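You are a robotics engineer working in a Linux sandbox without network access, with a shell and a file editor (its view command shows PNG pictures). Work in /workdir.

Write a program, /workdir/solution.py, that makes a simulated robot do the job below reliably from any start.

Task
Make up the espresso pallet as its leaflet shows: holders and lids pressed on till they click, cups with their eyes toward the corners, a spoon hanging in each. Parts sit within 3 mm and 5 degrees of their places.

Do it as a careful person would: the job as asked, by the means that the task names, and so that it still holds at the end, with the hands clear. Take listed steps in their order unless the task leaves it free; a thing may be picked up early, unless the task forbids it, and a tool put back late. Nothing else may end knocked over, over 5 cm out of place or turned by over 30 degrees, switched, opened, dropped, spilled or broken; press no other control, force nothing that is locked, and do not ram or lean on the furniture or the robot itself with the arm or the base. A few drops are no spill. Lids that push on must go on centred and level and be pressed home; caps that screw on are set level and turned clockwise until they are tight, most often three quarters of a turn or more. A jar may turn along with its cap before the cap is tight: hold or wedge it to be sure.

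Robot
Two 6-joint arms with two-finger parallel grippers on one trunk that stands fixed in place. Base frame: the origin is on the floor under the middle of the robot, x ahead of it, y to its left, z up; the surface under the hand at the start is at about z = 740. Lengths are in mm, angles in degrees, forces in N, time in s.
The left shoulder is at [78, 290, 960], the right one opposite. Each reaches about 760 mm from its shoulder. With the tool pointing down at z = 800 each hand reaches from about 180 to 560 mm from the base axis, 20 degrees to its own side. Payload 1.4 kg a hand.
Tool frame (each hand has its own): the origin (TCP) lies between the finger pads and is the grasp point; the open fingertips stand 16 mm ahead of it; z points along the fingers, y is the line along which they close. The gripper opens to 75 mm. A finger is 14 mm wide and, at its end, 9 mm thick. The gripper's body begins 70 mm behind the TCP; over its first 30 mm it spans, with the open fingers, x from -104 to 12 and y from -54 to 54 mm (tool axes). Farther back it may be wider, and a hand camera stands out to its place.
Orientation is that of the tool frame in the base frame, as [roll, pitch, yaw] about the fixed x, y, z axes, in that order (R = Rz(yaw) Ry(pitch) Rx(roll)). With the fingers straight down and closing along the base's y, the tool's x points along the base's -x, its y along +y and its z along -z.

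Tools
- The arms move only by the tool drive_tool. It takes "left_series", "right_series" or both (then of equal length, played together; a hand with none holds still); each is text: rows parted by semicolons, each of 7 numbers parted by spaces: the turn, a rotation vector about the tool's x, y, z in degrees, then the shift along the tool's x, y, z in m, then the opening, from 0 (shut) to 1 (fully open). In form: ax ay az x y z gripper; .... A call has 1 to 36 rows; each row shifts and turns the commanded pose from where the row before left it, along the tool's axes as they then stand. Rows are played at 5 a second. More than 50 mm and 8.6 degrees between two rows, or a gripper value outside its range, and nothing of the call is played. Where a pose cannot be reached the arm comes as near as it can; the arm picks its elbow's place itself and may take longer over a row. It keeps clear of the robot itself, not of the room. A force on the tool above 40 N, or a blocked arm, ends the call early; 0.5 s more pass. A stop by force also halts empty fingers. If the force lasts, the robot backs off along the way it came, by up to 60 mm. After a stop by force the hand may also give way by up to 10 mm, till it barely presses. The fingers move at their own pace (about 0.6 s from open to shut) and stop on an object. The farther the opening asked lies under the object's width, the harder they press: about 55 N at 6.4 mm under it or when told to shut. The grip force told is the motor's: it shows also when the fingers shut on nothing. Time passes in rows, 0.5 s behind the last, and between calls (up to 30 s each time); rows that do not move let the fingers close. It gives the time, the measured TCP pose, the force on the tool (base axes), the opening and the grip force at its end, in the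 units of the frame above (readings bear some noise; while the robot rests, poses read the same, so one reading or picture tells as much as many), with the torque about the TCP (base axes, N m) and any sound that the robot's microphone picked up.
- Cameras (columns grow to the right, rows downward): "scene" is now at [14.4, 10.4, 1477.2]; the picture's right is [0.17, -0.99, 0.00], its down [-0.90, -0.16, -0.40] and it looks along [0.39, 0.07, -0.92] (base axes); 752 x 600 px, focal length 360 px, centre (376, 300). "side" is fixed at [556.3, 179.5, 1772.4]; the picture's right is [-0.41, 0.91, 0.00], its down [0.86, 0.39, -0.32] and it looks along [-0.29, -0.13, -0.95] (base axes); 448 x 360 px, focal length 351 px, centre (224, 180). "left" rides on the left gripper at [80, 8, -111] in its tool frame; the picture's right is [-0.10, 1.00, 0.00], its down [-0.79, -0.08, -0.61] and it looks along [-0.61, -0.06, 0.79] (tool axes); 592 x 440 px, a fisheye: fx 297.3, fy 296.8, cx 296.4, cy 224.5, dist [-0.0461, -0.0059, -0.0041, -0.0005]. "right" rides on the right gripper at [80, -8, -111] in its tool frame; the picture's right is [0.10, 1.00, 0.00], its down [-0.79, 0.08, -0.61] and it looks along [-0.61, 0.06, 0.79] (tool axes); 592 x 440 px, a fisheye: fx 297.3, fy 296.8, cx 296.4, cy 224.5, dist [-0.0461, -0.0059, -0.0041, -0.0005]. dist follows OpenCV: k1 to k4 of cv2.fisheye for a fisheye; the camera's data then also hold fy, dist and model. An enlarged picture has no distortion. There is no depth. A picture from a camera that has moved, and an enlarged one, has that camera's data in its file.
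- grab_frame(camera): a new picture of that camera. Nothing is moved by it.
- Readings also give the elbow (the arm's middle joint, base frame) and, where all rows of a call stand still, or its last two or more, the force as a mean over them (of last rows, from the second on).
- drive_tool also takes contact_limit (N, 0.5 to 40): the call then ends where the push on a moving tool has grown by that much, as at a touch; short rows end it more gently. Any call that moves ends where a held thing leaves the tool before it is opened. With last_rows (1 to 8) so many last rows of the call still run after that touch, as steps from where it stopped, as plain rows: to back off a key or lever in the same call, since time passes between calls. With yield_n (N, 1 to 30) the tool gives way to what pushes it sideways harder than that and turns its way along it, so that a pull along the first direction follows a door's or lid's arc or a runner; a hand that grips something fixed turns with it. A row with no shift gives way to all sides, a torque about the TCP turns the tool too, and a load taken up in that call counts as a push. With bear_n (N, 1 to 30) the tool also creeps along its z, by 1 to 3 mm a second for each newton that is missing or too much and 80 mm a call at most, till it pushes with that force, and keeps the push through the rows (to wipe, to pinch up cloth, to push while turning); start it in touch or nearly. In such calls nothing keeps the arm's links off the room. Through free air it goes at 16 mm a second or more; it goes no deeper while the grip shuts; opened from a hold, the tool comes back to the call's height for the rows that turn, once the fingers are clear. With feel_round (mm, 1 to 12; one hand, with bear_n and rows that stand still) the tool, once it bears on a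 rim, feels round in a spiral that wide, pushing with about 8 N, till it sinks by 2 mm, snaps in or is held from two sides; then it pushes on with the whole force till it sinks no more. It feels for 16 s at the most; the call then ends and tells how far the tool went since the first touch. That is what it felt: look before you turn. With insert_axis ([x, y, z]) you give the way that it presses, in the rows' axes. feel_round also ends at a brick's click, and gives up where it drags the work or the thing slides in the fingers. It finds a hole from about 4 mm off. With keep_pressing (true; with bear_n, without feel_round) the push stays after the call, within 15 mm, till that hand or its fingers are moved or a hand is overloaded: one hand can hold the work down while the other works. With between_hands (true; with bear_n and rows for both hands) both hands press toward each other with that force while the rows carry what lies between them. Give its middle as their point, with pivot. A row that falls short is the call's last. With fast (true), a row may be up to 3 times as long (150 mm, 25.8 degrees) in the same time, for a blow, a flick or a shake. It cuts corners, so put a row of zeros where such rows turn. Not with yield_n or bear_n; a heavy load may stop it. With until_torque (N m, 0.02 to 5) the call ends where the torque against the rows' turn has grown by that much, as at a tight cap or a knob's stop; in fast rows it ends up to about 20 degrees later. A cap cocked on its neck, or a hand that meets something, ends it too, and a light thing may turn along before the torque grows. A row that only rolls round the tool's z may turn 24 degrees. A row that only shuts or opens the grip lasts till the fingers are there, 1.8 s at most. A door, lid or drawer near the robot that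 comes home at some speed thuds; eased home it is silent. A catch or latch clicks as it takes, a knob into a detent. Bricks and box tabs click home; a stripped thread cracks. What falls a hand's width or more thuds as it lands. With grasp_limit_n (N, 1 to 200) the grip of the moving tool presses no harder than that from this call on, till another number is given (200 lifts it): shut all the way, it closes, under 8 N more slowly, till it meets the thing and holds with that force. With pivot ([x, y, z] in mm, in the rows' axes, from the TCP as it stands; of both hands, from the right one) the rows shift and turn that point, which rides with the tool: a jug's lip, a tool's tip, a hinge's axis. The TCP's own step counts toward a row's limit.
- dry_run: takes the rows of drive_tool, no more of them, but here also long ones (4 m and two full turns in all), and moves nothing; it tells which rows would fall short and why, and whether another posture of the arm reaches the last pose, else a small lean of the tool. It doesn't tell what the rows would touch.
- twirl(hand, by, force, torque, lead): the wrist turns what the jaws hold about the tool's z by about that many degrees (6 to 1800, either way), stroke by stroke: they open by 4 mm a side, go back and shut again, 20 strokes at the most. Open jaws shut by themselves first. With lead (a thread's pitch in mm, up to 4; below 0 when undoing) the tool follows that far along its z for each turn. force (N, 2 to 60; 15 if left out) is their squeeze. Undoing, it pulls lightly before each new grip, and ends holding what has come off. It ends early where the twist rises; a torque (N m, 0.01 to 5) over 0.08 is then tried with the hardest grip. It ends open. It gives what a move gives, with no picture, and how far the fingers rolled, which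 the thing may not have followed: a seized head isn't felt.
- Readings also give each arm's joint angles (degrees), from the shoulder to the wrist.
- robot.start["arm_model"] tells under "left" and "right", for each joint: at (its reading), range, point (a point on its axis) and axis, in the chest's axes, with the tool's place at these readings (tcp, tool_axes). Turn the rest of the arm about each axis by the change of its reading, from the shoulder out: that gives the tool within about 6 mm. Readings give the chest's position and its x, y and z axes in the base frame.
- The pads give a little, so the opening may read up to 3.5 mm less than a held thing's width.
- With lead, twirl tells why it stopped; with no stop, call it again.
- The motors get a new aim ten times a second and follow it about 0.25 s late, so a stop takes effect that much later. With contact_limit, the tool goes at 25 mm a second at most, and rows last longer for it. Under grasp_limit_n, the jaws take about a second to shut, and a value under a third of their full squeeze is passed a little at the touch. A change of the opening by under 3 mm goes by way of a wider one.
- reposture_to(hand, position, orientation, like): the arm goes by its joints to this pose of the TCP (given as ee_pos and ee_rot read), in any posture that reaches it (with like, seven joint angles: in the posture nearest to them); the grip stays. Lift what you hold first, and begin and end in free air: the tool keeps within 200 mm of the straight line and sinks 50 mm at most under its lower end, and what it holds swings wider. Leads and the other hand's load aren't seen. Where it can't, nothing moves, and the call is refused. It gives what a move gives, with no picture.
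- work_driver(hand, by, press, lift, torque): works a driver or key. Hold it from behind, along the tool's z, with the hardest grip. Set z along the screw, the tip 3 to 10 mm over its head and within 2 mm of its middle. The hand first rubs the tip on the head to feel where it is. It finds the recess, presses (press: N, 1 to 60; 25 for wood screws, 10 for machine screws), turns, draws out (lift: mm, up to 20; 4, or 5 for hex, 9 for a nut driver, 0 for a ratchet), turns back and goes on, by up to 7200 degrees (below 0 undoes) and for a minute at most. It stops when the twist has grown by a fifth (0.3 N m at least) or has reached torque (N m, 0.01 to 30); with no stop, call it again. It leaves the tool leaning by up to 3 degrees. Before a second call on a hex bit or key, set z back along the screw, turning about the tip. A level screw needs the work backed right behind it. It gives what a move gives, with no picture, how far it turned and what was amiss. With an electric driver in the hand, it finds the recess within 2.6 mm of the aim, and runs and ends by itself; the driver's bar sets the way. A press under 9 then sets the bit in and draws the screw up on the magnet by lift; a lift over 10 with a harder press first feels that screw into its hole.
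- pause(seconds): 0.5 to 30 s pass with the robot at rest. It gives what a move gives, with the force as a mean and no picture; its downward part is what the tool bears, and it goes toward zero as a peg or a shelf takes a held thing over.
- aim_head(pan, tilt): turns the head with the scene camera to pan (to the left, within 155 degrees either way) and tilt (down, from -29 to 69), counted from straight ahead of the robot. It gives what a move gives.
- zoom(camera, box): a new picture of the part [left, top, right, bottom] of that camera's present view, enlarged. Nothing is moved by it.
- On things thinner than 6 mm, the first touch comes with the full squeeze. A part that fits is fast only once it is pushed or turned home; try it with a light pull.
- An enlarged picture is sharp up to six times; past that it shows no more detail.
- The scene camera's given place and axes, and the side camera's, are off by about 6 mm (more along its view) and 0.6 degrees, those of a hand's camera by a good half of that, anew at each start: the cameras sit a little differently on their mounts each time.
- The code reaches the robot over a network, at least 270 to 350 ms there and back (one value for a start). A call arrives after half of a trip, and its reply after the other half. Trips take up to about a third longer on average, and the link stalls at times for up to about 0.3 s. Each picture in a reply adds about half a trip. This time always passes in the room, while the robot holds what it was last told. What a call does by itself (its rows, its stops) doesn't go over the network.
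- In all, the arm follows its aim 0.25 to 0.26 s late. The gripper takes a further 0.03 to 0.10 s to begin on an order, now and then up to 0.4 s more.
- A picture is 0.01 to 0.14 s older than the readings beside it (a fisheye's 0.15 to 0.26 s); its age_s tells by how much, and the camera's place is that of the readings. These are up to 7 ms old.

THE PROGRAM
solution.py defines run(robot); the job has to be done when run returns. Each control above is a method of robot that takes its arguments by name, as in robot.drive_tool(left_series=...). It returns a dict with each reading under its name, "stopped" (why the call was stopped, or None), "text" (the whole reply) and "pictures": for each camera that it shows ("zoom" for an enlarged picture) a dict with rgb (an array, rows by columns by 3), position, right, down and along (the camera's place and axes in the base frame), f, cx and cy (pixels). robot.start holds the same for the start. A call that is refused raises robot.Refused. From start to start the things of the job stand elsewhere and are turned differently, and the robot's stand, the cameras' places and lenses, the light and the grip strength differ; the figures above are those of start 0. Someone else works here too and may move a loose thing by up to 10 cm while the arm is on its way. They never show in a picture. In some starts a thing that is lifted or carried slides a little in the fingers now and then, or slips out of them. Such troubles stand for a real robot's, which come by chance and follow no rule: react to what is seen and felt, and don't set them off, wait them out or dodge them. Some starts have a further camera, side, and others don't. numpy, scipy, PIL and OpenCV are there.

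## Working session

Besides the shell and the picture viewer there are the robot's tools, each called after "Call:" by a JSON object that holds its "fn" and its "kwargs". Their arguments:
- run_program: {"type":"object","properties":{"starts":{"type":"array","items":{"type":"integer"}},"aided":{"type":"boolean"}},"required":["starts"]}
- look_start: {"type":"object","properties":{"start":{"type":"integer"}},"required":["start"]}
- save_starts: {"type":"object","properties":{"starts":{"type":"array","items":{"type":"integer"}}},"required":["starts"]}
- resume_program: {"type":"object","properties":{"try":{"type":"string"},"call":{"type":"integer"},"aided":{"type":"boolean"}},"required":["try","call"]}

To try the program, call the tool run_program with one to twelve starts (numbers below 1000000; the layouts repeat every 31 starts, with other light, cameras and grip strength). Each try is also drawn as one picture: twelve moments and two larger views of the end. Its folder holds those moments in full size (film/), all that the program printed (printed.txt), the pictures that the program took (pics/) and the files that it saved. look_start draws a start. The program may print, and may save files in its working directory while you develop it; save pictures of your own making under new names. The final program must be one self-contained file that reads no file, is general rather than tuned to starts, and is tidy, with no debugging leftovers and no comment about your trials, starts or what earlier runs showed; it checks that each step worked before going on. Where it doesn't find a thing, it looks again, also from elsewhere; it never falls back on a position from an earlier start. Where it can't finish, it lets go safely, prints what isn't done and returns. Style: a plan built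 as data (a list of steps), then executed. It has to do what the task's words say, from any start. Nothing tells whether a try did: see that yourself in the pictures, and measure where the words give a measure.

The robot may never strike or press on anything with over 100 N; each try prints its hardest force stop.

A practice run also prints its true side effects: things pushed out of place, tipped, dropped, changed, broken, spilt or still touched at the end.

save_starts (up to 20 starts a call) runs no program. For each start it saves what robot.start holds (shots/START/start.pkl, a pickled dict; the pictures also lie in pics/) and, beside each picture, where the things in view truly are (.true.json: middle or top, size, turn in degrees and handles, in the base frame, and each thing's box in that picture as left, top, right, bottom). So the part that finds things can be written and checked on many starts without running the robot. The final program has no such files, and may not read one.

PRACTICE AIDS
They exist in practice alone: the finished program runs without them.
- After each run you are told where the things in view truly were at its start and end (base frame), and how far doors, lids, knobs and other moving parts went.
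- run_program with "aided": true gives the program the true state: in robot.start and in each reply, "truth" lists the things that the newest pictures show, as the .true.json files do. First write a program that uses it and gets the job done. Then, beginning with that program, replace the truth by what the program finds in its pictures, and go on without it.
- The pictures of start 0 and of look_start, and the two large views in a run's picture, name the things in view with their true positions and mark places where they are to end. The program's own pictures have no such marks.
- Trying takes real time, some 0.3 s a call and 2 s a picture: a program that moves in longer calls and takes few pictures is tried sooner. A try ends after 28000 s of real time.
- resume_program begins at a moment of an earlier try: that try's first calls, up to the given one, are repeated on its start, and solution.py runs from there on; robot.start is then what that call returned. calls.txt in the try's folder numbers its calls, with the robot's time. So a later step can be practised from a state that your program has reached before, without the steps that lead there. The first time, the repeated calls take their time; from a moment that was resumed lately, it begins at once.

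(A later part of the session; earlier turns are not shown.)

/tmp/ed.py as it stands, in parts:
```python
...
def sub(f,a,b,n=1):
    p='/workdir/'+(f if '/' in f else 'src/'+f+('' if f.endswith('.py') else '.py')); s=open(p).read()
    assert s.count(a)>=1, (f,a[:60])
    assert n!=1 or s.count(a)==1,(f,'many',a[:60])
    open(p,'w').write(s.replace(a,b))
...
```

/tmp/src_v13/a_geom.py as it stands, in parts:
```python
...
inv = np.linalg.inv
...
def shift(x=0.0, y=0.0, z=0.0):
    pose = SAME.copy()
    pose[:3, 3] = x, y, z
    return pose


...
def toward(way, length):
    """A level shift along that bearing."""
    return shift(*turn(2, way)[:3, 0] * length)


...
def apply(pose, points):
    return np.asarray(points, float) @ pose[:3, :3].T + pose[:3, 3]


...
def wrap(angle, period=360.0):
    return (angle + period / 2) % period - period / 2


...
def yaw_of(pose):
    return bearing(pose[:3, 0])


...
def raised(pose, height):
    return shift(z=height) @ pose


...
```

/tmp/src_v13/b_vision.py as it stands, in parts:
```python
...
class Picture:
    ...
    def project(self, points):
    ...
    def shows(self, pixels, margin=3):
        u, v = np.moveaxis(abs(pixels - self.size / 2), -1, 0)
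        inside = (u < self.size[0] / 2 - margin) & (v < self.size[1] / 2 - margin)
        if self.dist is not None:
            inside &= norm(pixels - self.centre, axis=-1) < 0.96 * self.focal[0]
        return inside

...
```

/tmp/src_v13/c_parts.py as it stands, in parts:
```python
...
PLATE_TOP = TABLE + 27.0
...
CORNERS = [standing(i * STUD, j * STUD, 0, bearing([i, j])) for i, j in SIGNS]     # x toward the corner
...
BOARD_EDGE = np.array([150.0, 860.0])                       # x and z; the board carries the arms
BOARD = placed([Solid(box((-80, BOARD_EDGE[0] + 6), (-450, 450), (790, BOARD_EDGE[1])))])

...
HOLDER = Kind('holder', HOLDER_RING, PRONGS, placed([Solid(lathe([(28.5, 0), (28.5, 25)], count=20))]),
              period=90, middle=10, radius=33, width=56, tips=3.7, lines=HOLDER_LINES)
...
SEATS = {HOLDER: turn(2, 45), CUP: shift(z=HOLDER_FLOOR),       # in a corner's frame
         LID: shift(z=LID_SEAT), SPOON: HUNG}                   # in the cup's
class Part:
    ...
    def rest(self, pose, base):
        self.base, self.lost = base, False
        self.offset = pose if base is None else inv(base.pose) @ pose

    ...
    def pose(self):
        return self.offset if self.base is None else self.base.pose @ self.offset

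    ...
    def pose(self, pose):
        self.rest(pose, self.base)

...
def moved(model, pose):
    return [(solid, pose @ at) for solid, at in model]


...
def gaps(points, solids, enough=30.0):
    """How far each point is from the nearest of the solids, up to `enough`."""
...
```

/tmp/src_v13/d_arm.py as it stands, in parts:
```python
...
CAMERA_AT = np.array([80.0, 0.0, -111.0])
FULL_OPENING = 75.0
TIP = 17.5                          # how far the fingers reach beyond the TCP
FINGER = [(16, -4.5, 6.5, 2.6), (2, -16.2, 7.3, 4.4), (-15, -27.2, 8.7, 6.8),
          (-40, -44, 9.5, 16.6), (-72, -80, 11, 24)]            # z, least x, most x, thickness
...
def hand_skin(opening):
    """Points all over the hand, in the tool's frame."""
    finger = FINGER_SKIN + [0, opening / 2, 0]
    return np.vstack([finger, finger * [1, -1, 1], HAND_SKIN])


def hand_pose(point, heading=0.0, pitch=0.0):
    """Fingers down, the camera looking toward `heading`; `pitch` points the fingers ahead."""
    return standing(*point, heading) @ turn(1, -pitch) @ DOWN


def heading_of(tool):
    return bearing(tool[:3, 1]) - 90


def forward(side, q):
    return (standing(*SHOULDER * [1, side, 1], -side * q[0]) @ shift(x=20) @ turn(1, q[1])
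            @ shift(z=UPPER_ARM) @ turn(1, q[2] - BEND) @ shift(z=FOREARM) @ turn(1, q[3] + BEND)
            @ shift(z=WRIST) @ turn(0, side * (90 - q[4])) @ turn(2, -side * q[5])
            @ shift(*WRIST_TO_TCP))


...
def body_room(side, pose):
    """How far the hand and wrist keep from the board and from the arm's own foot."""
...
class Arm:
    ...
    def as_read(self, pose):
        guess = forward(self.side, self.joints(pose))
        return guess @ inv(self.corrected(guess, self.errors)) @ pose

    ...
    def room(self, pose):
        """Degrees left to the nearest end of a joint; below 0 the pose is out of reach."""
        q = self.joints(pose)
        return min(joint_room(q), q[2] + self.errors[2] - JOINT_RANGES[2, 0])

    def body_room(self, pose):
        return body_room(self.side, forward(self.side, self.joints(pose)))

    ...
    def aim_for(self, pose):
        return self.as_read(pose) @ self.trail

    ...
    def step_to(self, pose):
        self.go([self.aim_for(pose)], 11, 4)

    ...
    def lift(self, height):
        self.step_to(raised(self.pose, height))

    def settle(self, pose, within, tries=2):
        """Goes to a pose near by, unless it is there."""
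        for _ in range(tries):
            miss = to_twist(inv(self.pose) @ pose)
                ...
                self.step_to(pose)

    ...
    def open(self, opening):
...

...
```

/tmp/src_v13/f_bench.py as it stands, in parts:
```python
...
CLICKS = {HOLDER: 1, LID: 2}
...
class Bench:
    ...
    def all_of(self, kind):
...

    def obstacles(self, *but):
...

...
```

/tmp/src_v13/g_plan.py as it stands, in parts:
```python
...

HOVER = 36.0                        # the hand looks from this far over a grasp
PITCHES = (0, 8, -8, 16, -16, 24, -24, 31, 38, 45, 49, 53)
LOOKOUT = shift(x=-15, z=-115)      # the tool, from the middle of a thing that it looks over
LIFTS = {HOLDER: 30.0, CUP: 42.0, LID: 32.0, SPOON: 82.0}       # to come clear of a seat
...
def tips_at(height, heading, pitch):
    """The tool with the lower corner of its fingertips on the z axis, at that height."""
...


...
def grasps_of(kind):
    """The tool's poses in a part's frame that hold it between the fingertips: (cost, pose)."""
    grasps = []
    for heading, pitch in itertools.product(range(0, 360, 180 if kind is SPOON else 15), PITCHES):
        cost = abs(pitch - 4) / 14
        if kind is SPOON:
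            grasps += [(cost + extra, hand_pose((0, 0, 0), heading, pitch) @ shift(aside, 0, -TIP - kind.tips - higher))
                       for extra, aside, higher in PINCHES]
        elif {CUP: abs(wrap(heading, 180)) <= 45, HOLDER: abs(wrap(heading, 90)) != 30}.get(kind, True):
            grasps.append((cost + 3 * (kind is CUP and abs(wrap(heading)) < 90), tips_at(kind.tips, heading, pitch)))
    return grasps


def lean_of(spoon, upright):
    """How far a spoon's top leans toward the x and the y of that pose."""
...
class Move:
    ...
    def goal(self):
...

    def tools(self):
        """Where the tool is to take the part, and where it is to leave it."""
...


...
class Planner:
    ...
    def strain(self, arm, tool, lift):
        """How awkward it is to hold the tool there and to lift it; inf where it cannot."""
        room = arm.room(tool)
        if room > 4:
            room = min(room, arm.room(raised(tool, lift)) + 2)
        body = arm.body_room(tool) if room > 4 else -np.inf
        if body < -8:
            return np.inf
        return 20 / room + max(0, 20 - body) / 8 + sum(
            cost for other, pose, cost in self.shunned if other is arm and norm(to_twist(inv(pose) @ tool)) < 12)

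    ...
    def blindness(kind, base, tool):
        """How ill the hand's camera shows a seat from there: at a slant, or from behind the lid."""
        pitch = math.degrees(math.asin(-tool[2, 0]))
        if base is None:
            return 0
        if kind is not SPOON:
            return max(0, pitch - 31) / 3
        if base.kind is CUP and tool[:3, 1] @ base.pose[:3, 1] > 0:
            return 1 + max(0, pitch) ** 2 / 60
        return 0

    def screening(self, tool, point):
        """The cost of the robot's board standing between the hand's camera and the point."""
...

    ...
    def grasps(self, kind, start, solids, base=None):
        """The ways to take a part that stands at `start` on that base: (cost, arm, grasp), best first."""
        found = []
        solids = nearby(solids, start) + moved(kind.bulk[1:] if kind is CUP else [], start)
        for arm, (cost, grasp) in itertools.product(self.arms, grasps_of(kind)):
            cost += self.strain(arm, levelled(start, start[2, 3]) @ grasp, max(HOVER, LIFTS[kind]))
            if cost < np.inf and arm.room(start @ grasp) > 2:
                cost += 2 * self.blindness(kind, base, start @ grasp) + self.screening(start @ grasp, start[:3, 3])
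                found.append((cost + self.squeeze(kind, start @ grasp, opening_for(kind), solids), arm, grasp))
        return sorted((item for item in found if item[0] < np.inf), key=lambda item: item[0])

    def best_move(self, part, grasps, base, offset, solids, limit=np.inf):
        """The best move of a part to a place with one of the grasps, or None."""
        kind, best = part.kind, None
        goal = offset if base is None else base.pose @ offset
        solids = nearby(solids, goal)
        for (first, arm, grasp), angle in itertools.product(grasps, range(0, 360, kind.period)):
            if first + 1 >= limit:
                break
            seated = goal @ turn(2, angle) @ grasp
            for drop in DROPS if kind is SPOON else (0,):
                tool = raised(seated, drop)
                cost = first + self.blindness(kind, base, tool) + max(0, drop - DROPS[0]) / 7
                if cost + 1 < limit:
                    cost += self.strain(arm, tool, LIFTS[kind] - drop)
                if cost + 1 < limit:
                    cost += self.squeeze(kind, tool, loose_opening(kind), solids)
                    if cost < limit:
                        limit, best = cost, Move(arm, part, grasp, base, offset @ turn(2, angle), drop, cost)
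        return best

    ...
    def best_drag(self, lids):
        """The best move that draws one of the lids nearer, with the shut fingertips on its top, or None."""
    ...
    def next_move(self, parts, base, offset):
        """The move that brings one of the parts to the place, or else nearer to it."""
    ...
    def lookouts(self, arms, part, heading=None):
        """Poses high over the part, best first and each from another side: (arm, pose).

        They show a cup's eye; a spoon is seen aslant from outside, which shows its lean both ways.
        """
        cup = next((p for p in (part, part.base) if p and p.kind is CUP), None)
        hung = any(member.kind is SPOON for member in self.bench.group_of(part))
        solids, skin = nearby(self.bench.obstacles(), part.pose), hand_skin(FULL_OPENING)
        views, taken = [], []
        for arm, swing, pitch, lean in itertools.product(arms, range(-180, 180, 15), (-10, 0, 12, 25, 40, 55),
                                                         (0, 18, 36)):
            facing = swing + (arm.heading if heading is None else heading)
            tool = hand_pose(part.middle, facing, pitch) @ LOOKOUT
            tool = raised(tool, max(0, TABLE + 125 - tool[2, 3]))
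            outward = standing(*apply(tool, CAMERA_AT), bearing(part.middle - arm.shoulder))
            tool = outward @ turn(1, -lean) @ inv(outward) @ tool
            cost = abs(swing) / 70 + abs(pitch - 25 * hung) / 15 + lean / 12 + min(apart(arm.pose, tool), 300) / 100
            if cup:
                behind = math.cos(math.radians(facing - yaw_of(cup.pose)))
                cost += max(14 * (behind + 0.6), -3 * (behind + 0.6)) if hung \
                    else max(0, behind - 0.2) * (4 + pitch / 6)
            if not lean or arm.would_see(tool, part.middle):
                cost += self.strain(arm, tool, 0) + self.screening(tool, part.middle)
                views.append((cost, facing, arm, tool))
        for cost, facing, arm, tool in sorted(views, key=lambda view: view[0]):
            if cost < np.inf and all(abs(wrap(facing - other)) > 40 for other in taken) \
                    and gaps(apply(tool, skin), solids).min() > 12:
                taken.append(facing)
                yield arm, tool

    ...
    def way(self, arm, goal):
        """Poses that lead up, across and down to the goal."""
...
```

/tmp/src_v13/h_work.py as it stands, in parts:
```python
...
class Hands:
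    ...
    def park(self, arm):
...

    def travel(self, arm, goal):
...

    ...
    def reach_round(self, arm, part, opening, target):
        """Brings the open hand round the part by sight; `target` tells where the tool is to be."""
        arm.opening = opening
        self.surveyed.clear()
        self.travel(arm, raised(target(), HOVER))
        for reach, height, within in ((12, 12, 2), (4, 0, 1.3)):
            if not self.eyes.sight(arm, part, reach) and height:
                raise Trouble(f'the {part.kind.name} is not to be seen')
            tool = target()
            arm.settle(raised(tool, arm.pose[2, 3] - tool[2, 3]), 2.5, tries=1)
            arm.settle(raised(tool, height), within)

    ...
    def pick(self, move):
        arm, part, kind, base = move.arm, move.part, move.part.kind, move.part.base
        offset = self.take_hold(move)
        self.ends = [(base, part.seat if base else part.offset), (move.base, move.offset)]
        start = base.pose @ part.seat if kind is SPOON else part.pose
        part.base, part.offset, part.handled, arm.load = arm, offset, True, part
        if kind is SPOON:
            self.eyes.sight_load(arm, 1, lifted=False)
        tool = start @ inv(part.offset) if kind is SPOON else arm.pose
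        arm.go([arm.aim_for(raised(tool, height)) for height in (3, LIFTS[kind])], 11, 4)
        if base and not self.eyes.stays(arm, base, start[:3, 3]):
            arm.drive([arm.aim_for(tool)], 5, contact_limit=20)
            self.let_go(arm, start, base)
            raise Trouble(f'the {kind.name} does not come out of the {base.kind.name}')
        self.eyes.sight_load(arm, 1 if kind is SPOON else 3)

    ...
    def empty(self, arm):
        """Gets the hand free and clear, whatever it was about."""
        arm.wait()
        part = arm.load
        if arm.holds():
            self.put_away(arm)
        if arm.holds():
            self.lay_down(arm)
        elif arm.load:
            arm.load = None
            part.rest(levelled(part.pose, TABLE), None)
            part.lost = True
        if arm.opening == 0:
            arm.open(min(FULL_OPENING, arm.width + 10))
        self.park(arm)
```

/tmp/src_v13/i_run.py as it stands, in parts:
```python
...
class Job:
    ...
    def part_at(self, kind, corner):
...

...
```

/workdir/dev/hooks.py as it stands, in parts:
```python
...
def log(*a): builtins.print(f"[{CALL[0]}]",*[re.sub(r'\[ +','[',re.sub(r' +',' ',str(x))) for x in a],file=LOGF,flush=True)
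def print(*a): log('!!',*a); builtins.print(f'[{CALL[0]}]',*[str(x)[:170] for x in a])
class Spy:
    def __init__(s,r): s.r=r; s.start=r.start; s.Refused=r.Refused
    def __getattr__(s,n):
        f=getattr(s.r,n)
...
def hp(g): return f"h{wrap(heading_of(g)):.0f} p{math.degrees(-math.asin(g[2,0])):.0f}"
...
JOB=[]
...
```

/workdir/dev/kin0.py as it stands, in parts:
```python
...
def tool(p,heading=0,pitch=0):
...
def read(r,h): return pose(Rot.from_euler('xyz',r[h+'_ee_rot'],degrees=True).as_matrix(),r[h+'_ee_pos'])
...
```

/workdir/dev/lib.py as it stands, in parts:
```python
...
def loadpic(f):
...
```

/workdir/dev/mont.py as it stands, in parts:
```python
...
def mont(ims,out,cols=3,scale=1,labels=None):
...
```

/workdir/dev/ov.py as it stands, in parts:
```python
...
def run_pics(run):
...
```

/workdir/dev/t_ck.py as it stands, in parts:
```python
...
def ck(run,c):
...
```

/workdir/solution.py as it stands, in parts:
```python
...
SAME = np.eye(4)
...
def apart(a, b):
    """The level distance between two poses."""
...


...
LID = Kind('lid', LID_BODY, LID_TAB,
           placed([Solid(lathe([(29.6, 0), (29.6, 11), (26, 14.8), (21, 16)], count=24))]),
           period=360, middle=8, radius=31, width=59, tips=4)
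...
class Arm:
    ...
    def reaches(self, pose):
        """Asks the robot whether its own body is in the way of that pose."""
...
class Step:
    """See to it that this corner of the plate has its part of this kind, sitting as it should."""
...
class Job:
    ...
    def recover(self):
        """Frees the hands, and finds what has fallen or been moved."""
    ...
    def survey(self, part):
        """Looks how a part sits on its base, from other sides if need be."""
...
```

```bash
cd /workdir; export OMP_NUM_THREADS=1 OPENBLAS_NUM_THREADS=1; cat > /tmp/e.py <<'E'
exec(open('/workdir/dev/ed.py').read())
sub('c_parts.py',"BOARD_EDGE[0] + 6)","BOARD_EDGE[0] + 14)")
sub('d_arm.py',"""def forward(side, q):""",'''def cramp(tool):
    """How far a tool that is down by the robot's board has to back away from that before it can rise."""
    low = tool[2, 3] < PLATE_TOP + 15 and abs(wrap(heading_of(tool))) < 60
    return max(0, BOARD_EDGE[0] + 90 - tool[0, 3]) if low else 0


def backed(tool, height):
    """The tool raised by that height: straight, or aslant from under the robot's board."""
    return toward(heading_of(tool), cramp(tool) * height / HOVER) @ raised(tool, height)


def forward(side, q):''')
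sub('g_plan.py',"""HOVER = 36.0                        # the hand looks from this far over a grasp
""","")
sub('d_arm.py',"""FULL_OPENING = 75.0
""","""FULL_OPENING = 75.0
HOVER = 36.0                        # the hand looks from this far over a grasp
""")
sub('d_arm.py',"self.step_to(raised(self.pose, height))","self.step_to(backed(self.pose, height))")
sub('g_plan.py',"arm.room(raised(tool, lift))","arm.room(backed(tool, lift))")
sub('g_plan.py',"""LOOKOUT = shift""","""UNDERHAND = ((-31, 6), (-31, 12), (-35, 6), (-35, 12))          # pitch, and how far short of the middle
LOOKOUT = shift""")
sub('g_plan.py',"""tips_at(kind.tips, heading, pitch)))
    return grasps
""","""tips_at(kind.tips, heading, pitch)))
    for heading, (pitch, short) in itertools.product(range(0, 360, 15), UNDERHAND if kind in CLICKS else ()):
        grasps.append((5 + short / 6, toward(heading, short) @ tips_at(kind.tips + 1.8, heading, pitch)))
    return grasps
""")
sub('g_plan.py',"""            return max(0, pitch - 31) / 3
""","""            return max(0, pitch - 31) / 3 if pitch > -28 else np.inf
""")
sub('g_plan.py',"""                tool = raised(seated, drop)
                cost = first +""","""                tool = raised(seated, drop)
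                cost = np.inf if cramp(tool) else first
                cost +=""")
sub('g_plan.py',"(-10, 0, 12, 25, 40, 55),\n","(-25, -10, 0, 12, 25, 40, 55),\n")
sub('g_plan.py',"""        for arm, swing, pitch, lean in itertools.product(arms, range(-180, 180, 15), (-25, -10, 0, 12, 25, 40, 55),
                                                         (0, 18, 36)):""","""        for arm, swing, pitch, lean in itertools.product(arms, range(-180, 180, 15),
                                                         (-25, -10, 0, 12, 25, 40, 55), (0, 18, 36)):""")
sub('h_work.py',"self.travel(arm, raised(target(), HOVER))","self.travel(arm, backed(target(), HOVER))")
sub('h_work.py',"arm.settle(raised(tool, arm.pose[2, 3] - tool[2, 3]), 2.5, tries=1)\n            arm.settle(raised(tool, height), within)","arm.settle(backed(tool, arm.pose[2, 3] - tool[2, 3]), 2.5, tries=1)\n            arm.settle(backed(tool, height), within)")
sub('h_work.py',"arm.aim_for(raised(tool, height)) for height in (3,","arm.aim_for(backed(tool, height)) for height in (3,")
sub('h_work.py',"""arm.width + 10))
        self.park(arm)""","""arm.width + 10))
        if cramp(arm.pose):
            arm.lift(HOVER)
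        self.park(arm)""")
E
python3 /tmp/e.py; ls runs/028_start23/*.pkl; cat > /tmp/r.py <<'E'
exec(open('/workdir/dev/t_ck.py').read())
print=builtins.print
J=ck(sys.argv[1],int(sys.argv[2])); B=J.bench; Pn=J.planner
B.board = moved(BOARD, shift(*np.mean([arm.errors[6:9] for arm in J.arms], 0)))
for a in J.arms: a.read=hand_pose((260,470*a.side,1000),20*a.side)
h=[h for h in B.all_of(HOLDER) if h.base is None][0]; c=[c for c in range(4) if not J.part_at(HOLDER,c)][0]
print(h.pose[:3,3],yaw_of(h.pose),B.board[0][1][:3,3])
def show(T,a):
    sk=hand_skin(74); P=apply(T,sk); return f'{hp(T)} tcp {T[:3,3]} read {a.as_read(T)[:3,3]} body {a.body_room(T):.0f} room {a.room(T):.0f} boardgap {gaps(P,B.board).min():.1f} cam {apply(T,CAMERA_AT)} screen {Pn.screening(T,h.pose[:3,3]):.1f}'
for cost,a,g in Pn.grasps(HOLDER,h.pose,B.obstacles(h))[:8]: print(round(cost,1),a.name,show(h.pose@g,a))
for k in range(2):
    t=time.process_time(); m=Pn.next_move([h],B.plate,CORNERS[c]@SEATS[HOLDER])
    if not m: print('none'); break
    T=m.tools()[0]; print(m.arm.name,show(T,m.arm),m.goal[:3,3],hp(m.tools()[1]),round(m.cost,1),round(time.process_time()-t,1))
    v=next(Pn.lookouts([m.arm],m.part,heading_of(T)),None); print('  view',v and (v[1][:3,3],hp(v[1]),apply(v[1],CAMERA_AT)))
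    a=m.arm; a.opening=a.width=74
    if v: Pn.way(a,v[1]); a.read=a.as_read(v[1])
    w=Pn.way(a,backed(T,HOVER)); print('  in',[p[:3,3].round() for p in w[-6:]])
    a.read=a.as_read(backed(T,30)); h.base=a; h.offset=inv(m.grasp); a.load=h; a.opening=0; a.width=56
    w=Pn.way(a,raised(m.tools()[1],30)); print('  out',[(p[:3,3].round(),round(gaps(apply(p@h.offset,HOLDER.skin),B.board).min())) for p in w[:8]])
    a.load=None; h.rest(m.goal,m.base); a.read=a.as_read(raised(m.tools()[1],36))
    if m.base: break
E
(timeout 200 python3 /tmp/r.py 028_start50 187 > /tmp/o1 2>&1 &  timeout 200 python3 /tmp/r.py 028_start23 195 > /tmp/o2 2>&1; wait); cat /tmp/o1 /tmp/o2 | sed 's/array//g'
```

```text
runs/028_start23/ck117.pkl
runs/028_start23/ck167.pkl
runs/028_start23/ck195.pkl
runs/028_start23/ck76.pkl
runs/028_start23/seen.pkl
[ 179.9 -202.6  740. ] 13.001859785465879 [-2.  -6.7  0.4]
8.1 right h-17 p-31 tcp [ 191.7 -206.2  762.1] read [ 193.3 -196.9  763.8] body 23 room 46 boardgap 16.1 cam [ 180.8 -202.9  898.5] screen 0.0
8.2 right h-2 p-31 tcp [ 192.3 -203.1  762.1] read [ 193.4 -194.2  763.9] body 23 room 41 boardgap 24.3 cam [ 180.9 -202.7  898.5] screen 0.0
8.2 left h28 p-31 tcp [ 190.8 -196.8  762.1] read [ 191.  -189.8  761.7] body 21 room 32 boardgap 9.9 cam [ 180.7 -202.2  898.5] screen 0.0
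8.2 right h13 p-31 tcp [ 191.9 -199.8  762.1] read [ 192.7 -191.5  763.9] body 23 room 38 boardgap 19.4 cam [ 180.8 -202.4  898.5] screen 0.0
8.3 right h28 p-31 tcp [ 190.8 -196.8  762.1] read [ 191.3 -189.1  763.8] body 21 room 37 boardgap 9.9 cam [ 180.7 -202.2  898.5] screen 0.0
8.6 right h-32 p-31 tcp [ 190.4 -209.2  762.1] read [ 192.3 -199.6  763.6] body 22 room 40 boardgap 6.4 cam [ 180.7 -203.1  898.5] screen 0.0
8.8 right h-32 p-35 tcp [ 191.  -209.6  761.9] read [ 193.3 -199.9  763.7] body 23 room 43 boardgap 8.5 cam [ 189.4 -208.6  898.7] screen 0.0
8.9 right h-17 p-35 tcp [ 192.4 -206.5  761.9] read [ 194.3 -197.   763.8] body 24 room 42 boardgap 17.9 cam [ 190.7 -205.9  898.7] screen 0.0
right h-2 p-24 tcp [ 185.  -202.8  760.6] read [ 185.7 -194.2  761.9] body 16 room 43 boardgap 12.3 cam [ 157.1 -201.8  894.5] screen 8.4 [356.9 -49.6 767. ] h144 p-24 14.5 0.2
  view (([ 232.7, -235.6,  865. ]), 'h-32 p-25', ([ 211. , -222. ,  999.4]))
  in [([ 240., -211.,  811.]), ([ 240., -205.,  797.]), ([ 240., -205.,  797.]), ([ 240., -205.,  797.]), ([ 240., -205.,  797.]), ([ 240., -205.,  797.])]
  out [(([ 231., -204.,  806.]), 30), (([ 231., -204.,  821.]), 30), (([ 231., -204.,  841.]), 30), (([ 231., -204.,  841.]), 30), (([ 234., -205.,  838.]), 30), (([ 238., -205.,  836.]), 30), (([ 242., -204.,  834.]), 30), (([ 246., -204.,  832.]), 30)]
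[ 152.3 -180.1  740. ] -18.91544760412313 [-2.4  5.9  0.8]
24.1 right h-4 p-35 tcp [ 171.4 -181.4  761.9] read [ 175.2 -181.5  754.9] body 5 room 47 boardgap 12.2 cam [ 169.5 -181.2  898.7] screen 12.4
24.4 right h11 p-35 tcp [ 171.  -176.4  761.9] read [ 174.  -174.9  755.2] body 4 room 43 boardgap 5.8 cam [ 169.2 -176.8  898.7] screen 12.5
25.5 right h-4 p-35 tcp [ 165.4 -181.   761.9] read [ 169.2 -181.1  754.9] body -1 room 45 boardgap 6.2 cam [ 163.5 -180.8  898.7] screen 14.1
26.6 right h-4 p-31 tcp [ 170.6 -181.3  762.1] read [ 175.2 -181.   755.9] body 5 room 43 boardgap 9.7 cam [ 159.2 -180.5  898.5] screen 15.7
30.0 right h-4 p-31 tcp [ 164.6 -180.9  762.1] read [ 169.2 -180.6  755.8] body -1 room 42 boardgap 4.3 cam [ 153.2 -180.1  898.5] screen 17.9
right h-4 p-35 tcp [ 171.4 -181.4  761.9] read [ 175.2 -181.5  754.9] body 5 room 47 boardgap 12.2 cam [ 169.5 -181.2  898.7] screen 12.4 [ 425. -400.  740.] h-105 p-35 26.9 1.0
  view (([ 211.1, -200.2,  865. ]), 'h-19 p-25', ([ 186.9, -191.9,  999.4]))
  in [([ 236., -188.,  832.]), ([ 240., -186.,  823.]), ([ 240., -186.,  823.]), ([ 240., -186.,  813.]), ([ 240., -186.,  805.]), ([ 240., -186.,  798.])]
  out [(([ 230., -185.,  836.]), 21), (([ 231., -184.,  879.]), 22), (([ 233., -184.,  937.]), 30), (([ 233., -184.,  937.]), 30), (([ 249., -187.,  937.]), 30), (([ 265., -192.,  936.]), 30), (([ 281., -199.,  936.]), 30), (([ 297., -207.,  935.]), 30)]
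right h-30 p8 tcp [ 424.7 -399.8  761.3] read [ 435.9 -403.9  766.4] body 188 room 61 boardgap 30.0 cam [ 342.7 -352.5  860.1] screen 0.0 [365.  -26.4 767. ] h40 p8 2.9 0.3
  view (([ 438. , -407.5,  865. ]), 'h-30 p-0', ([ 368.7, -367.5,  976. ]))
  in [([ 428., -401.,  908.]), ([ 425., -400.,  907.]), ([ 425., -400.,  907.]), ([ 425., -400.,  863.]), ([ 425., -400.,  830.]), ([ 425., -400.,  797.])]
  out [(([ 425., -400.,  824.]), 30), (([ 425., -400.,  857.]), 30), (([ 425., -400.,  901.]), 30), (([ 425., -400.,  901.]), 30), (([ 433., -376.,  901.]), 30), (([ 439., -351.,  901.]), 30), (([ 444., -326.,  902.]), 30), (([ 447., -300.,  902.]), 30)]
```

```bash
cd /workdir; export OMP_NUM_THREADS=1 OPENBLAS_NUM_THREADS=1; cat > /tmp/r.py <<'E'
exec(open('/workdir/dev/ov.py').read())
print=__import__('builtins').print
ims=[];names=[]
for run in ('028_start23','028_start50'):
  for c,f in sorted(run_pics(run).items()):
    if 'left' in f.split('/')[-1] or 'right' in f.split('/')[-1]:
        P=loadpic(f); ys=np.arange(-400,400,10.)
        lines=[np.c_[np.full(len(ys),164.),ys,np.full(len(ys),z)] for z in (860,840,820,790)]
        n=P.shows(P.project(lines[2]),20).sum()
        if n>6 and P.pose[0,3]>230:
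            im=cv2.resize((P.image*1.8).clip(0,255).astype(np.uint8),None,fx=2,fy=2)
            for L,col in zip(lines,((255,0,0),(255,255,0),(0,255,0),(0,255,255))):
                for q in P.project(L)[::2]: cv2.circle(im,tuple(int(v*2+1) for v in q),2,col,-1)
            ims.append((n*(P.pose[0,3]-164)/(P.pose[2,3]-800),im,f'{run}/{c}'))
ims.sort(key=lambda x:-x[0]); print(len(ims))
mont([i[1] for i in ims[:2]],'/tmp/m.png',2,0.8,[i[2] for i in ims[:2]])
E
rm -f /tmp/m.png; timeout 100 python3 /tmp/r.py
```

```text
10
```

View /tmp/m.png

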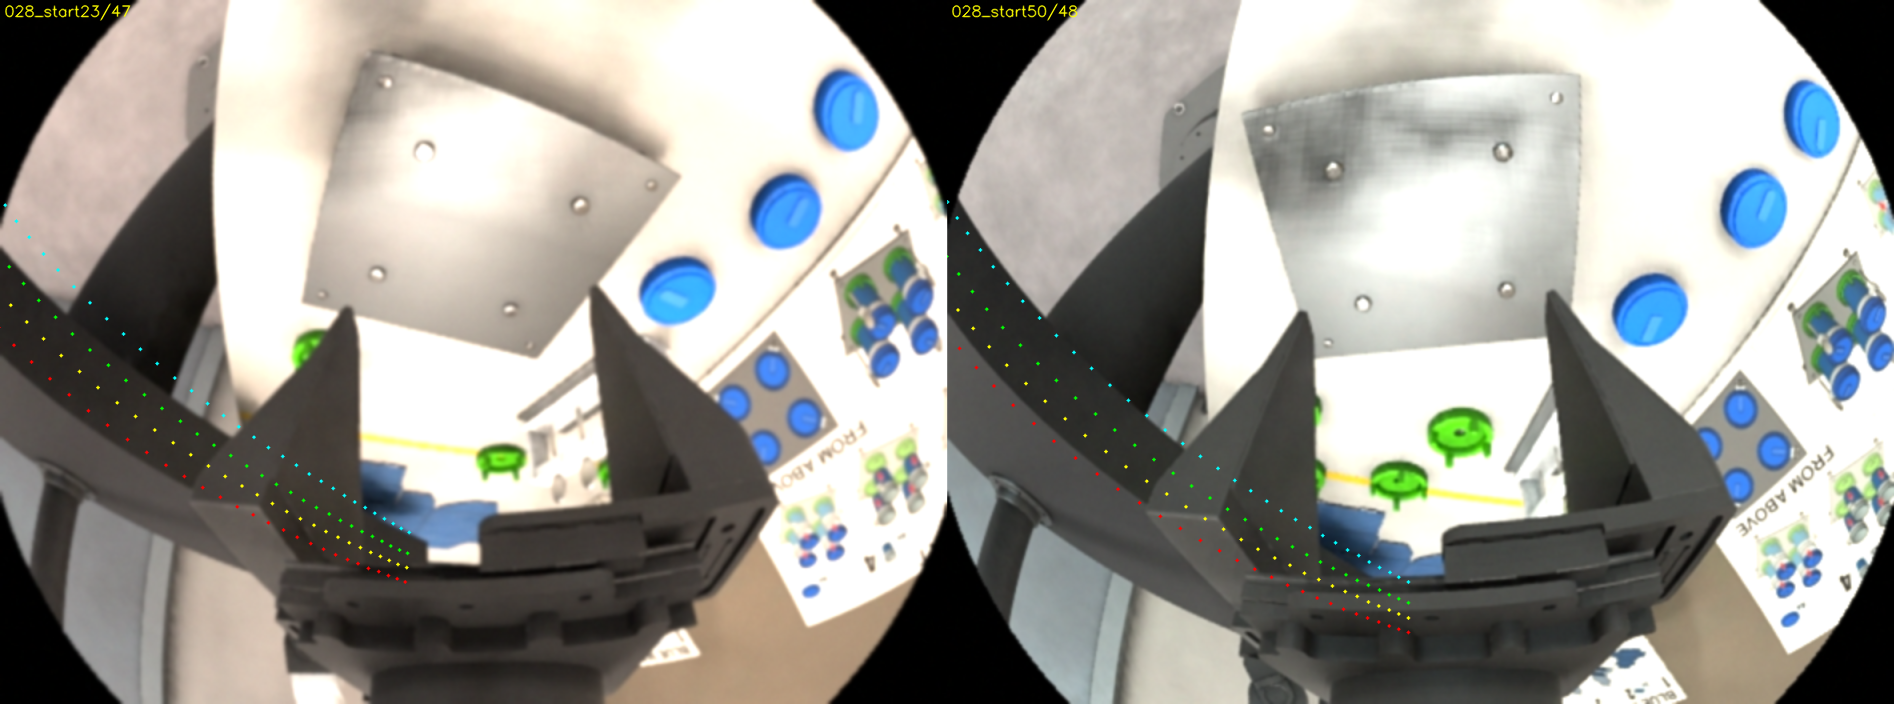

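```bash
cd /workdir; export OMP_NUM_THREADS=1 OPENBLAS_NUM_THREADS=1; cat > /tmp/e.py <<'E'
exec(open('/workdir/dev/ed.py').read())
sub('g_plan.py',"cost += 2 * self.blindness(kind, base, start @ grasp) + self.screening(start @ grasp, start[:3, 3])","cost += 2 * (self.blindness(kind, base, start @ grasp) + self.screening(start @ grasp, start[:3, 3]))")
E
python3 /tmp/e.py; cat > dev/x5.py <<'E'
def make_plan(bench,planner):
    J=JOB[0]; J.index=0; near=min(bench.all_of(HOLDER),key=lambda p:p.pose[0,3])
    if near.pose[0,3]<200:
        a=J.arms[1]
        for pitch in (-35,):
            log('>>>> probe',pitch,[(x,round(a.as_read(T)[0,3]),round(a.body_room(T)),a.reaches(T)) for x in (165,158,151,144,137) for T in [shift(x,near.pose[1,3],740)@tips_at(5.5,0,pitch)]])
        _b=J.bring
        def bring(parts,base,seat,wary):
            if near in parts and planner.next_move([near],base,seat): parts=[near]
            return _b(parts,base,seat,wary)
        J.bring=bring
        for c in range(4):
            if near.base is None: yield Step(HOLDER,c)
        return
    _s=planner.strain
    def nm(parts,base,seat):
        planner.strain=lambda arm,tool,lift: _s(arm,tool,lift) if -tool[2,0]>0.76 else np.inf
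        try: return planner.best_drag(parts)
        finally: planner.strain=_s
    planner.next_move=nm; n=0
    for lid in sorted(bench.all_of(LID),key=lambda p:-min(apart(p.pose,shift(*a.shoulder)) for a in J.arms)):
        p0=lid.pose.copy()
        try:
            for k in range(3):
                if not J.bring([lid],None,SAME,False): break
                if apart(lid.pose,p0)>25:
                    log('>>>> dragged from',p0[:2,3],'to',lid.pose[:2,3]); n+=1; J.survey(lid); log('>>>> seen at',lid.pose[:2,3]); break
        except Trouble as t: log('>>>> trouble',t); J.recover()
        if n>=2: break
E
python3 dev/build.py dev/hooks.py dev/x4.py dev/x5.py; python3 -m py_compile solution.py
```

```text
(no output)
```

Call:
{"fn": "run_program", "kwargs": {"starts": [23,50,22,52], "aided": true}}

```text
start 23: the program ran to its end; ended at 178 s after 81 calls; force stops 0; side effects: none; picture: runs/029_start23/film.png
truly, at the start (base frame, mm): pallet plate middle [434.0, -35.0, 756.0], turned -139.0 degrees; espresso cup middle [482.0, 135.0, 779.0], turned -38.0 degrees; mocha spoon middle [491.0, -222.0, 789.0], turned 120.0 degrees; espresso cup middle [552.0, 204.0, 779.0], turned 16.0 degrees; mocha spoon middle [459.0, -241.0, 789.0], turned 120.0 degrees; espresso cup middle [608.0, 91.0, 779.0], turned -156.0 degrees; mocha spoon middle [426.0, -261.0, 789.0], turned 120.0 degrees; espresso cup middle [671.0, 181.0, 779.0], turned -97.0 degrees; mocha spoon middle [393.0, -280.0, 789.0], turned 120.0 degrees; cup holder middle [433.0, -437.0, 752.0], turned -159.0 degrees; espresso lid middle [734.0, 62.0, 748.0], turned 131.0 degrees; cup holder middle [160.0, -187.0, 752.0], turned -109.0 degrees; espresso lid middle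 [696.0, -42.0, 748.0], turned 77.0 degrees; cup holder middle [271.0, -97.0, 752.0], turned 79.0 degrees; espresso lid middle [634.0, -113.0, 748.0], turned 58.0 degrees; cup holder middle [319.0, -332.0, 752.0], turned -74.0 degrees
truly, at the end (base frame, mm): pallet plate middle [434.0, -35.0, 756.0], turned -139.0 degrees; espresso cup middle [482.0, 135.0, 779.0], turned -38.0 degrees; mocha spoon middle [491.0, -222.0, 789.0], turned 120.0 degrees; espresso cup middle [552.0, 204.0, 779.0], turned 16.0 degrees; mocha spoon middle [459.0, -241.0, 789.0], turned 120.0 degrees; espresso cup middle [608.0, 91.0, 779.0], turned -156.0 degrees; mocha spoon middle [426.0, -261.0, 789.0], turned 120.0 degrees; espresso cup middle [671.0, 181.0, 779.0], turned -97.0 degrees; mocha spoon middle [393.0, -280.0, 789.0], turned 120.0 degrees; cup holder middle [433.0, -437.0, 752.0], turned -159.0 degrees; espresso lid middle [734.0, 62.0, 748.0], turned 131.0 degrees; cup holder middle [160.0, -187.0, 752.0], turned -109.0 degrees; espresso lid middle [696.0, -42.0, 748.0], turned 77.0 degrees; cup holder middle [271.0, -97.0, 752.0], turned 79.0 degrees; espresso lid middle [634.0, -113.0, 748.0], turned 58.0 degrees; cup holder middle [319.0, -332.0, 752.0], turned -74.0 degrees
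[81] rn r
    ~~~~^^^
  File "solution.py", line 2421, in save
    _P(f).dump(J)
    ~~~~~~~~~~^^^
AttributeError: Can't get local object 'make_plan.<locals>.bring'

start 50: the program ran to its end; ended at 180 s after 84 calls; force stops 0; side effects: none; picture: runs/029_start50/film.png
truly, at the start (base frame, mm): pallet plate middle [414.0, -17.0, 756.0], turned -22.0 degrees; espresso cup middle [509.0, 120.0, 779.0], turned -54.0 degrees; mocha spoon middle [462.0, -208.0, 789.0], turned 141.0 degrees; espresso cup middle [580.0, 225.0, 779.0], turned -58.0 degrees; mocha spoon middle [438.0, -237.0, 789.0], turned 141.0 degrees; espresso cup middle [614.0, 101.0, 779.0], turned 136.0 degrees; mocha spoon middle [414.0, -267.0, 789.0], turned 141.0 degrees; espresso cup middle [682.0, 153.0, 779.0], turned 36.0 degrees; mocha spoon middle [390.0, -296.0, 789.0], turned 141.0 degrees; cup holder middle [236.0, -112.0, 752.0], turned -171.0 degrees; espresso lid middle [732.0, 74.0, 748.0], turned 113.0 degrees; cup holder middle [181.0, -191.0, 752.0], turned -167.0 degrees; espresso lid middle [705.0, -46.0, 748.0], turned -110.0 degrees; cup holder middle [262.0, -249.0, 752.0], turned 55.0 degrees; espresso lid middle [629.0, -101.0, 748.0], turned 55.0 degrees; cup holder middle [347.0, -208.0, 752.0], turned -139.0 degrees
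truly, at the end (base frame, mm): pallet plate middle [414.0, -17.0, 756.0], turned -22.0 degrees; espresso cup middle [509.0, 120.0, 779.0], turned -54.0 degrees; mocha spoon middle [462.0, -208.0, 789.0], turned 141.0 degrees; espresso cup middle [580.0, 225.0, 779.0], turned -58.0 degrees; mocha spoon middle [438.0, -237.0, 789.0], turned 141.0 degrees; espresso cup middle [614.0, 101.0, 779.0], turned 136.0 degrees; mocha spoon middle [414.0, -267.0, 789.0], turned 141.0 degrees; espresso cup middle [682.0, 153.0, 779.0], turned 36.0 degrees; mocha spoon middle [390.0, -296.0, 789.0], turned 141.0 degrees; cup holder middle [236.0, -112.0, 752.0], turned -171.0 degrees; espresso lid middle [732.0, 74.0, 748.0], turned 113.0 degrees; cup holder middle [181.0, -191.0, 752.0], turned -167.0 degrees; espresso lid middle [705.0, -46.0, 748.0], turned -110.0 degrees; cup holder middle [262.0, -249.0, 752.0], turned 55.0 degrees; espresso lid middle [629.0, -101.0, 748.0], turned 55.0 degrees; cup holder middle [347.0, -208.0, 752.0], turned -139.0 degrees
[84] rn r
    ~~~~^^^
  File "solution.py", line 2421, in save
    _P(f).dump(J)
    ~~~~~~~~~~^^^
AttributeError: Can't get local object 'make_plan.<locals>.bring'

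start 22: the program ran to its end; ended at 251 s after 94 calls; force stops 0; side effects: none; picture: runs/029_start22/film.png
truly, at the start (base frame, mm): pallet plate middle [369.0, 59.0, 756.0], turned -87.0 degrees; espresso cup middle [278.0, 213.0, 779.0], turned -167.0 degrees; mocha spoon middle [580.0, -61.0, 789.0], turned -178.0 degrees; espresso cup middle [283.0, 311.0, 779.0], turned -128.0 degrees; mocha spoon middle [582.0, -99.0, 789.0], turned -178.0 degrees; espresso cup middle [459.0, 220.0, 779.0], turned -158.0 degrees; mocha spoon middle [583.0, -137.0, 789.0], turned -178.0 degrees; espresso cup middle [714.0, 305.0, 779.0], turned 12.0 degrees; mocha spoon middle [585.0, -175.0, 789.0], turned -178.0 degrees; cup holder middle [302.0, -103.0, 752.0], turned -63.0 degrees; espresso lid middle [461.0, 315.0, 748.0], turned -155.0 degrees; cup holder middle [406.0, -189.0, 752.0], turned -168.0 degrees; espresso lid middle [569.0, 134.0, 748.0], turned 109.0 degrees; cup holder middle [503.0, -329.0, 752.0], turned -117.0 degrees; espresso lid middle [394.0, -88.0, 748.0], turned -103.0 degrees; cup holder middle [328.0, -233.0, 752.0], turned 91.0 degrees
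truly, at the end (base frame, mm): pallet plate middle [369.0, 59.0, 756.0], turned -88.0 degrees; espresso cup middle [278.0, 213.0, 779.0], turned -167.0 degrees; mocha spoon middle [580.0, -61.0, 789.0], turned -178.0 degrees; espresso cup middle [283.0, 311.0, 779.0], turned -128.0 degrees; mocha spoon middle [582.0, -99.0, 789.0], turned -178.0 degrees; espresso cup middle [459.0, 220.0, 779.0], turned -158.0 degrees; mocha spoon middle [583.0, -137.0, 789.0], turned -178.0 degrees; espresso cup middle [714.0, 305.0, 779.0], turned 12.0 degrees; mocha spoon middle [585.0, -175.0, 789.0], turned -178.0 degrees; cup holder middle [302.0, -103.0, 752.0], turned -63.0 degrees; espresso lid middle [461.0, 315.0, 748.0], turned -155.0 degrees; cup holder middle [406.0, -189.0, 752.0], turned -168.0 degrees; espresso lid middle [569.0, 134.0, 748.0], turned 109.0 degrees; cup holder middle [503.0, -329.0, 752.0], turned -117.0 degrees; espresso lid middle [394.0, -88.0, 748.0], turned -103.0 degrees; cup holder middle [328.0, -233.0, 752.0], turned 91.0 degrees
[93] Not done: the holder at corner 1 is not in place; the holder at corner 2 is not in place; the holder at corner 3 is not in place; the holder at corner 4 is not in place;

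start 52: the program ran to its end; ended at 159 s after 52 calls; force stops 0; side effects: none; picture: runs/029_start52/film.png
truly, at the start (base frame, mm): pallet plate middle [368.0, 158.0, 756.0], turned -90.0 degrees; espresso cup middle [519.0, 102.0, 779.0], turned -101.0 degrees; mocha spoon middle [549.0, 17.0, 789.0], turned -176.0 degrees; espresso cup middle [310.0, 414.0, 779.0], turned 32.0 degrees; mocha spoon middle [552.0, -21.0, 789.0], turned -176.0 degrees; espresso cup middle [358.0, 303.0, 779.0], turned -44.0 degrees; mocha spoon middle [555.0, -59.0, 789.0], turned -176.0 degrees; espresso cup middle [401.0, 401.0, 779.0], turned -95.0 degrees; mocha spoon middle [558.0, -97.0, 789.0], turned -176.0 degrees; cup holder middle [312.0, -13.0, 752.0], turned -61.0 degrees; espresso lid middle [537.0, 434.0, 748.0], turned 177.0 degrees; cup holder middle [327.0, -130.0, 752.0], turned -112.0 degrees; espresso lid middle [515.0, 344.0, 748.0], turned 162.0 degrees; cup holder middle [535.0, -182.0, 752.0], turned 100.0 degrees; espresso lid middle [559.0, 222.0, 748.0], turned 179.0 degrees; cup holder middle [428.0, -108.0, 752.0], turned 119.0 degrees
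truly, at the end (base frame, mm): pallet plate middle [368.0, 158.0, 756.0], turned -90.0 degrees; espresso cup middle [519.0, 102.0, 779.0], turned -101.0 degrees; mocha spoon middle [549.0, 17.0, 789.0], turned -176.0 degrees; espresso cup middle [310.0, 414.0, 779.0], turned 32.0 degrees; mocha spoon middle [552.0, -21.0, 789.0], turned -176.0 degrees; espresso cup middle [358.0, 303.0, 779.0], turned -44.0 degrees; mocha spoon middle [555.0, -59.0, 789.0], turned -176.0 degrees; espresso cup middle [401.0, 401.0, 779.0], turned -95.0 degrees; mocha spoon middle [558.0, -97.0, 789.0], turned -176.0 degrees; cup holder middle [312.0, -13.0, 752.0], turned -61.0 degrees; espresso lid middle [537.0, 434.0, 748.0], turned 177.0 degrees; cup holder middle [327.0, -130.0, 752.0], turned -112.0 degrees; espresso lid middle [515.0, 344.0, 748.0], turned 162.0 degrees; cup holder middle [535.0, -182.0, 752.0], turned 100.0 degrees; espresso lid middle [559.0, 222.0, 748.0], turned 179.0 degrees; cup holder middle [428.0, -108.0, 752.0], turned 119.0 degrees
[51] Not done: the holder at corner 1 is not in place; the holder at corner 2 is not in place; the holder at corner 3 is not in place; the holder at corner 4 is not in place;
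```

```bash
cd /workdir; grep -h 'probe\|dry' runs/029_start{23,50}/log.txt | cut -c1-250 | sed 's/np\.//g'; for s in 22 52; do echo == $s; sed -n '/calibrate/,$p' runs/029_start$s/log.txt | cut -c1-230; done
```

```text
[77]  dry every row is in reach
[78]  dry every row is in reach
[79]  dry every row is in reach
[80]  dry every row is in reach
[81]  dry right hand would fall short: row 8 (row 8: the arm would meet the robot's body; short by 4
[81] >>>> probe -35 [(165, 176, 6, True), (158, 169, -1, True), (151, 162, -8, True), (144, 155, -15, True), (137, 148, -20, False)]
[80]  dry every row is in reach
[81]  dry every row is in reach
[82]  dry every row is in reach
[83]  dry every row is in reach
[84]  dry right hand would fall short: row 8 (row 8: the arm would meet the robot's body; short by 1
[84] >>>> probe -35 [(165, 174, 4, True), (158, 167, -3, True), (151, 160, -10, True), (144, 153, -17, True), (137, 146, -20, False)]
== 22
[35] calibrate 6 e [-0.3 -0.1 -0.3 -1.5 0.4 1.6 -8.5 -0.2 1.3 0.1 -0.1 -0.4] m [-0.1 2.5 -2.5] 
[48] calibrate 6 e [-0.7 -0.3 0. -3.5 -1.8 1.3 -15. -0.5 1.4 0.2 0.1 -0.1] m [0.5 -1.4 3. ] 
[48] choose ==== None 
[48] choose ==== right lid [569.7 135.7] h-43 p51 -> [544.9 81.1 740. ] H66 base None drop 0 cost 7.2 t148.8 cpu50 
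[50] refit lid True [571.3 137.9 743. ] y109.6 t1.1 d[1.6 2.2 3. 0.7] 1.00/90 1.00/66 1.00/156
[52] refit lid True [572.4 139.6 742.6] y110.4 t1.4 d[1.1 1.6 -0.4 0.8] 1.00/83 1.00/56 1.00/139
[54] settle n2 miss [0.4 1.8 -2. 0.2 -0.2 0.3] 
[55] refit lid True [572.6 140.5 743.2] y110.4 t1.5 d[0.1 0.9 0.6 0. ] 1.00/77 0.77/41 0.93/120
[58]  drive  F [-2.2, -1.0, 6.8] z 758.7 w 0.3  
[58] bear 5 F [-2.2, -1.0, 6.8] off [-1.3 -1.3 -2. -0.6 0.4 -0.1]
[59] bear 5 F [4.9, 2.7, -1.5] off [-10.2 -8.3 -16. -2.3 2.6 -0.7]
[60] >>>> dragged from [569.7 135.7] to [544.9 81.1]
[62] refit lid False [544.9 81.1 743.2] y110.4 t1.5 d[0. 0. 0. 0.] 0.03/3 0.03/3
[62] survey >>>> lid EXC [544.9 81.1 743.2 0.5 -1.7 110.4] az138 c0 truth [] [-87.0] 0.03/3
[62] >>>> trouble the lid is not where it was
[69] search_for Head lid [(([570., 136.]), 109)] 
[69] choose ==== None 
[70]  dry every row is in reach
[70] choose ==== left lid [394.7 -86.4] h78 p51 -> [358.2 -70.1 740. ] H-24 base None drop 0 cost 7.3 t190.7 cpu57 
[72] refit lid True [396. -88. 742.8] y-102.6 t0.4 d[1.3 -1.6 2.8 -0.1] 1.00/91 1.00/76 1.00/167
[74] refit lid True [396. -91.3 743.1] y-103.1 t1.1 d[-0. -3.3 0.3 -0.5] 1.00/81 1.00/65 1.00/146
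[77] refit lid True [395.3 -92. 742.6] y-103.1 t1.2 d[-0.7 -0.7 -0.5 0. ] 1.00/78 1.00/64 1.00/141
[79] settle n2 miss [-0.2 -0.5 -1.2 0.2 0.3 0. ] 
[80]  drive  F [0.5, 0.0, 6.1] z 765.2 w 0.1  
[80] bear 5 F [0.5, 0.0, 6.1] off [-1.8 1.5 -0.7 0.5 0.4 -0. ]
[81] bear 5 F [2.6, -3.5, -2.0] off [-10.1 9. -9.5 2.4 2.5 -1.2]
[82] >>>> dragged from [394.7 -86.4] to [358.2 -70.1]
[84] refit lid False [358.2 -70.1 742.6] y-103.1 t1.2 d[0. 0. 0. 0.] 0.00/0 0.00/0
[84] survey >>>> lid EXC [358.2 -70.1 742.6 0.2 -1.4 -103.1] az-108 c0 truth [] [-88.0] 0.00/0
[84] >>>> trouble the lid is not where it was
[91] search_for Head lid [(([395., -86.]), -102)] 
[91] >>>> JOB DONE [] 267 [('plate', -88.0, 0), ('o cup', -167.0, 0), ('spoon', -178.0, 0), ('o cup', -128.0, 0), ('spoon', -178.0, 0), ('o cup', -158.0, 0), ('spoon', -178.0, 0), ('o cup', 12.0, 0), ('spoon', -178.0, 0), ('older'
[93] !! Not done: the holder at corner 1 is not in place; the holder at corner 2 is not in place; the holder at corner 3 is not in place; the holder at corner 4 is not in place; the cup at corner 1 is not in place; the cup at corn
[94] END t 250.6 cpu 62.163523984
== 52
[35] calibrate 6 e [0.5 -0.1 -0.4 -3.1 -0.6 1.6 -11.1 10.6 2. 0.5 0. 0.1] m [-1.5 -5.8 7. ] 
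[48] calibrate 6 e [-0.8 0.1 0.8 3.2 -1.3 -0.5 12.8 5.5 -0.6 0.1 0.1 0.1] m [-1.9 1.3 0.8] 
[48] choose ==== None 
[48] choose ==== None 
[48] choose ==== None 
[48] choose ==== None 
[48] >>>> JOB DONE [] 178 [('plate', -90.0, 0), ('o cup', -101.0, 0), ('spoon', -176.0, 0), ('o cup', 32.0, 0), ('spoon', -176.0, 0), ('o cup', -44.0, 0), ('spoon', -176.0, 0), ('o cup', -95.0, 0), ('spoon', -176.0, 0), ('older', 
[51] !! Not done: the holder at corner 1 is not in place; the holder at corner 2 is not in place; the holder at corner 3 is not in place; the holder at corner 4 is not in place; the cup at corner 1 is not in place; the cup at corn
[52] END t 158.0 cpu 50.371998131
```

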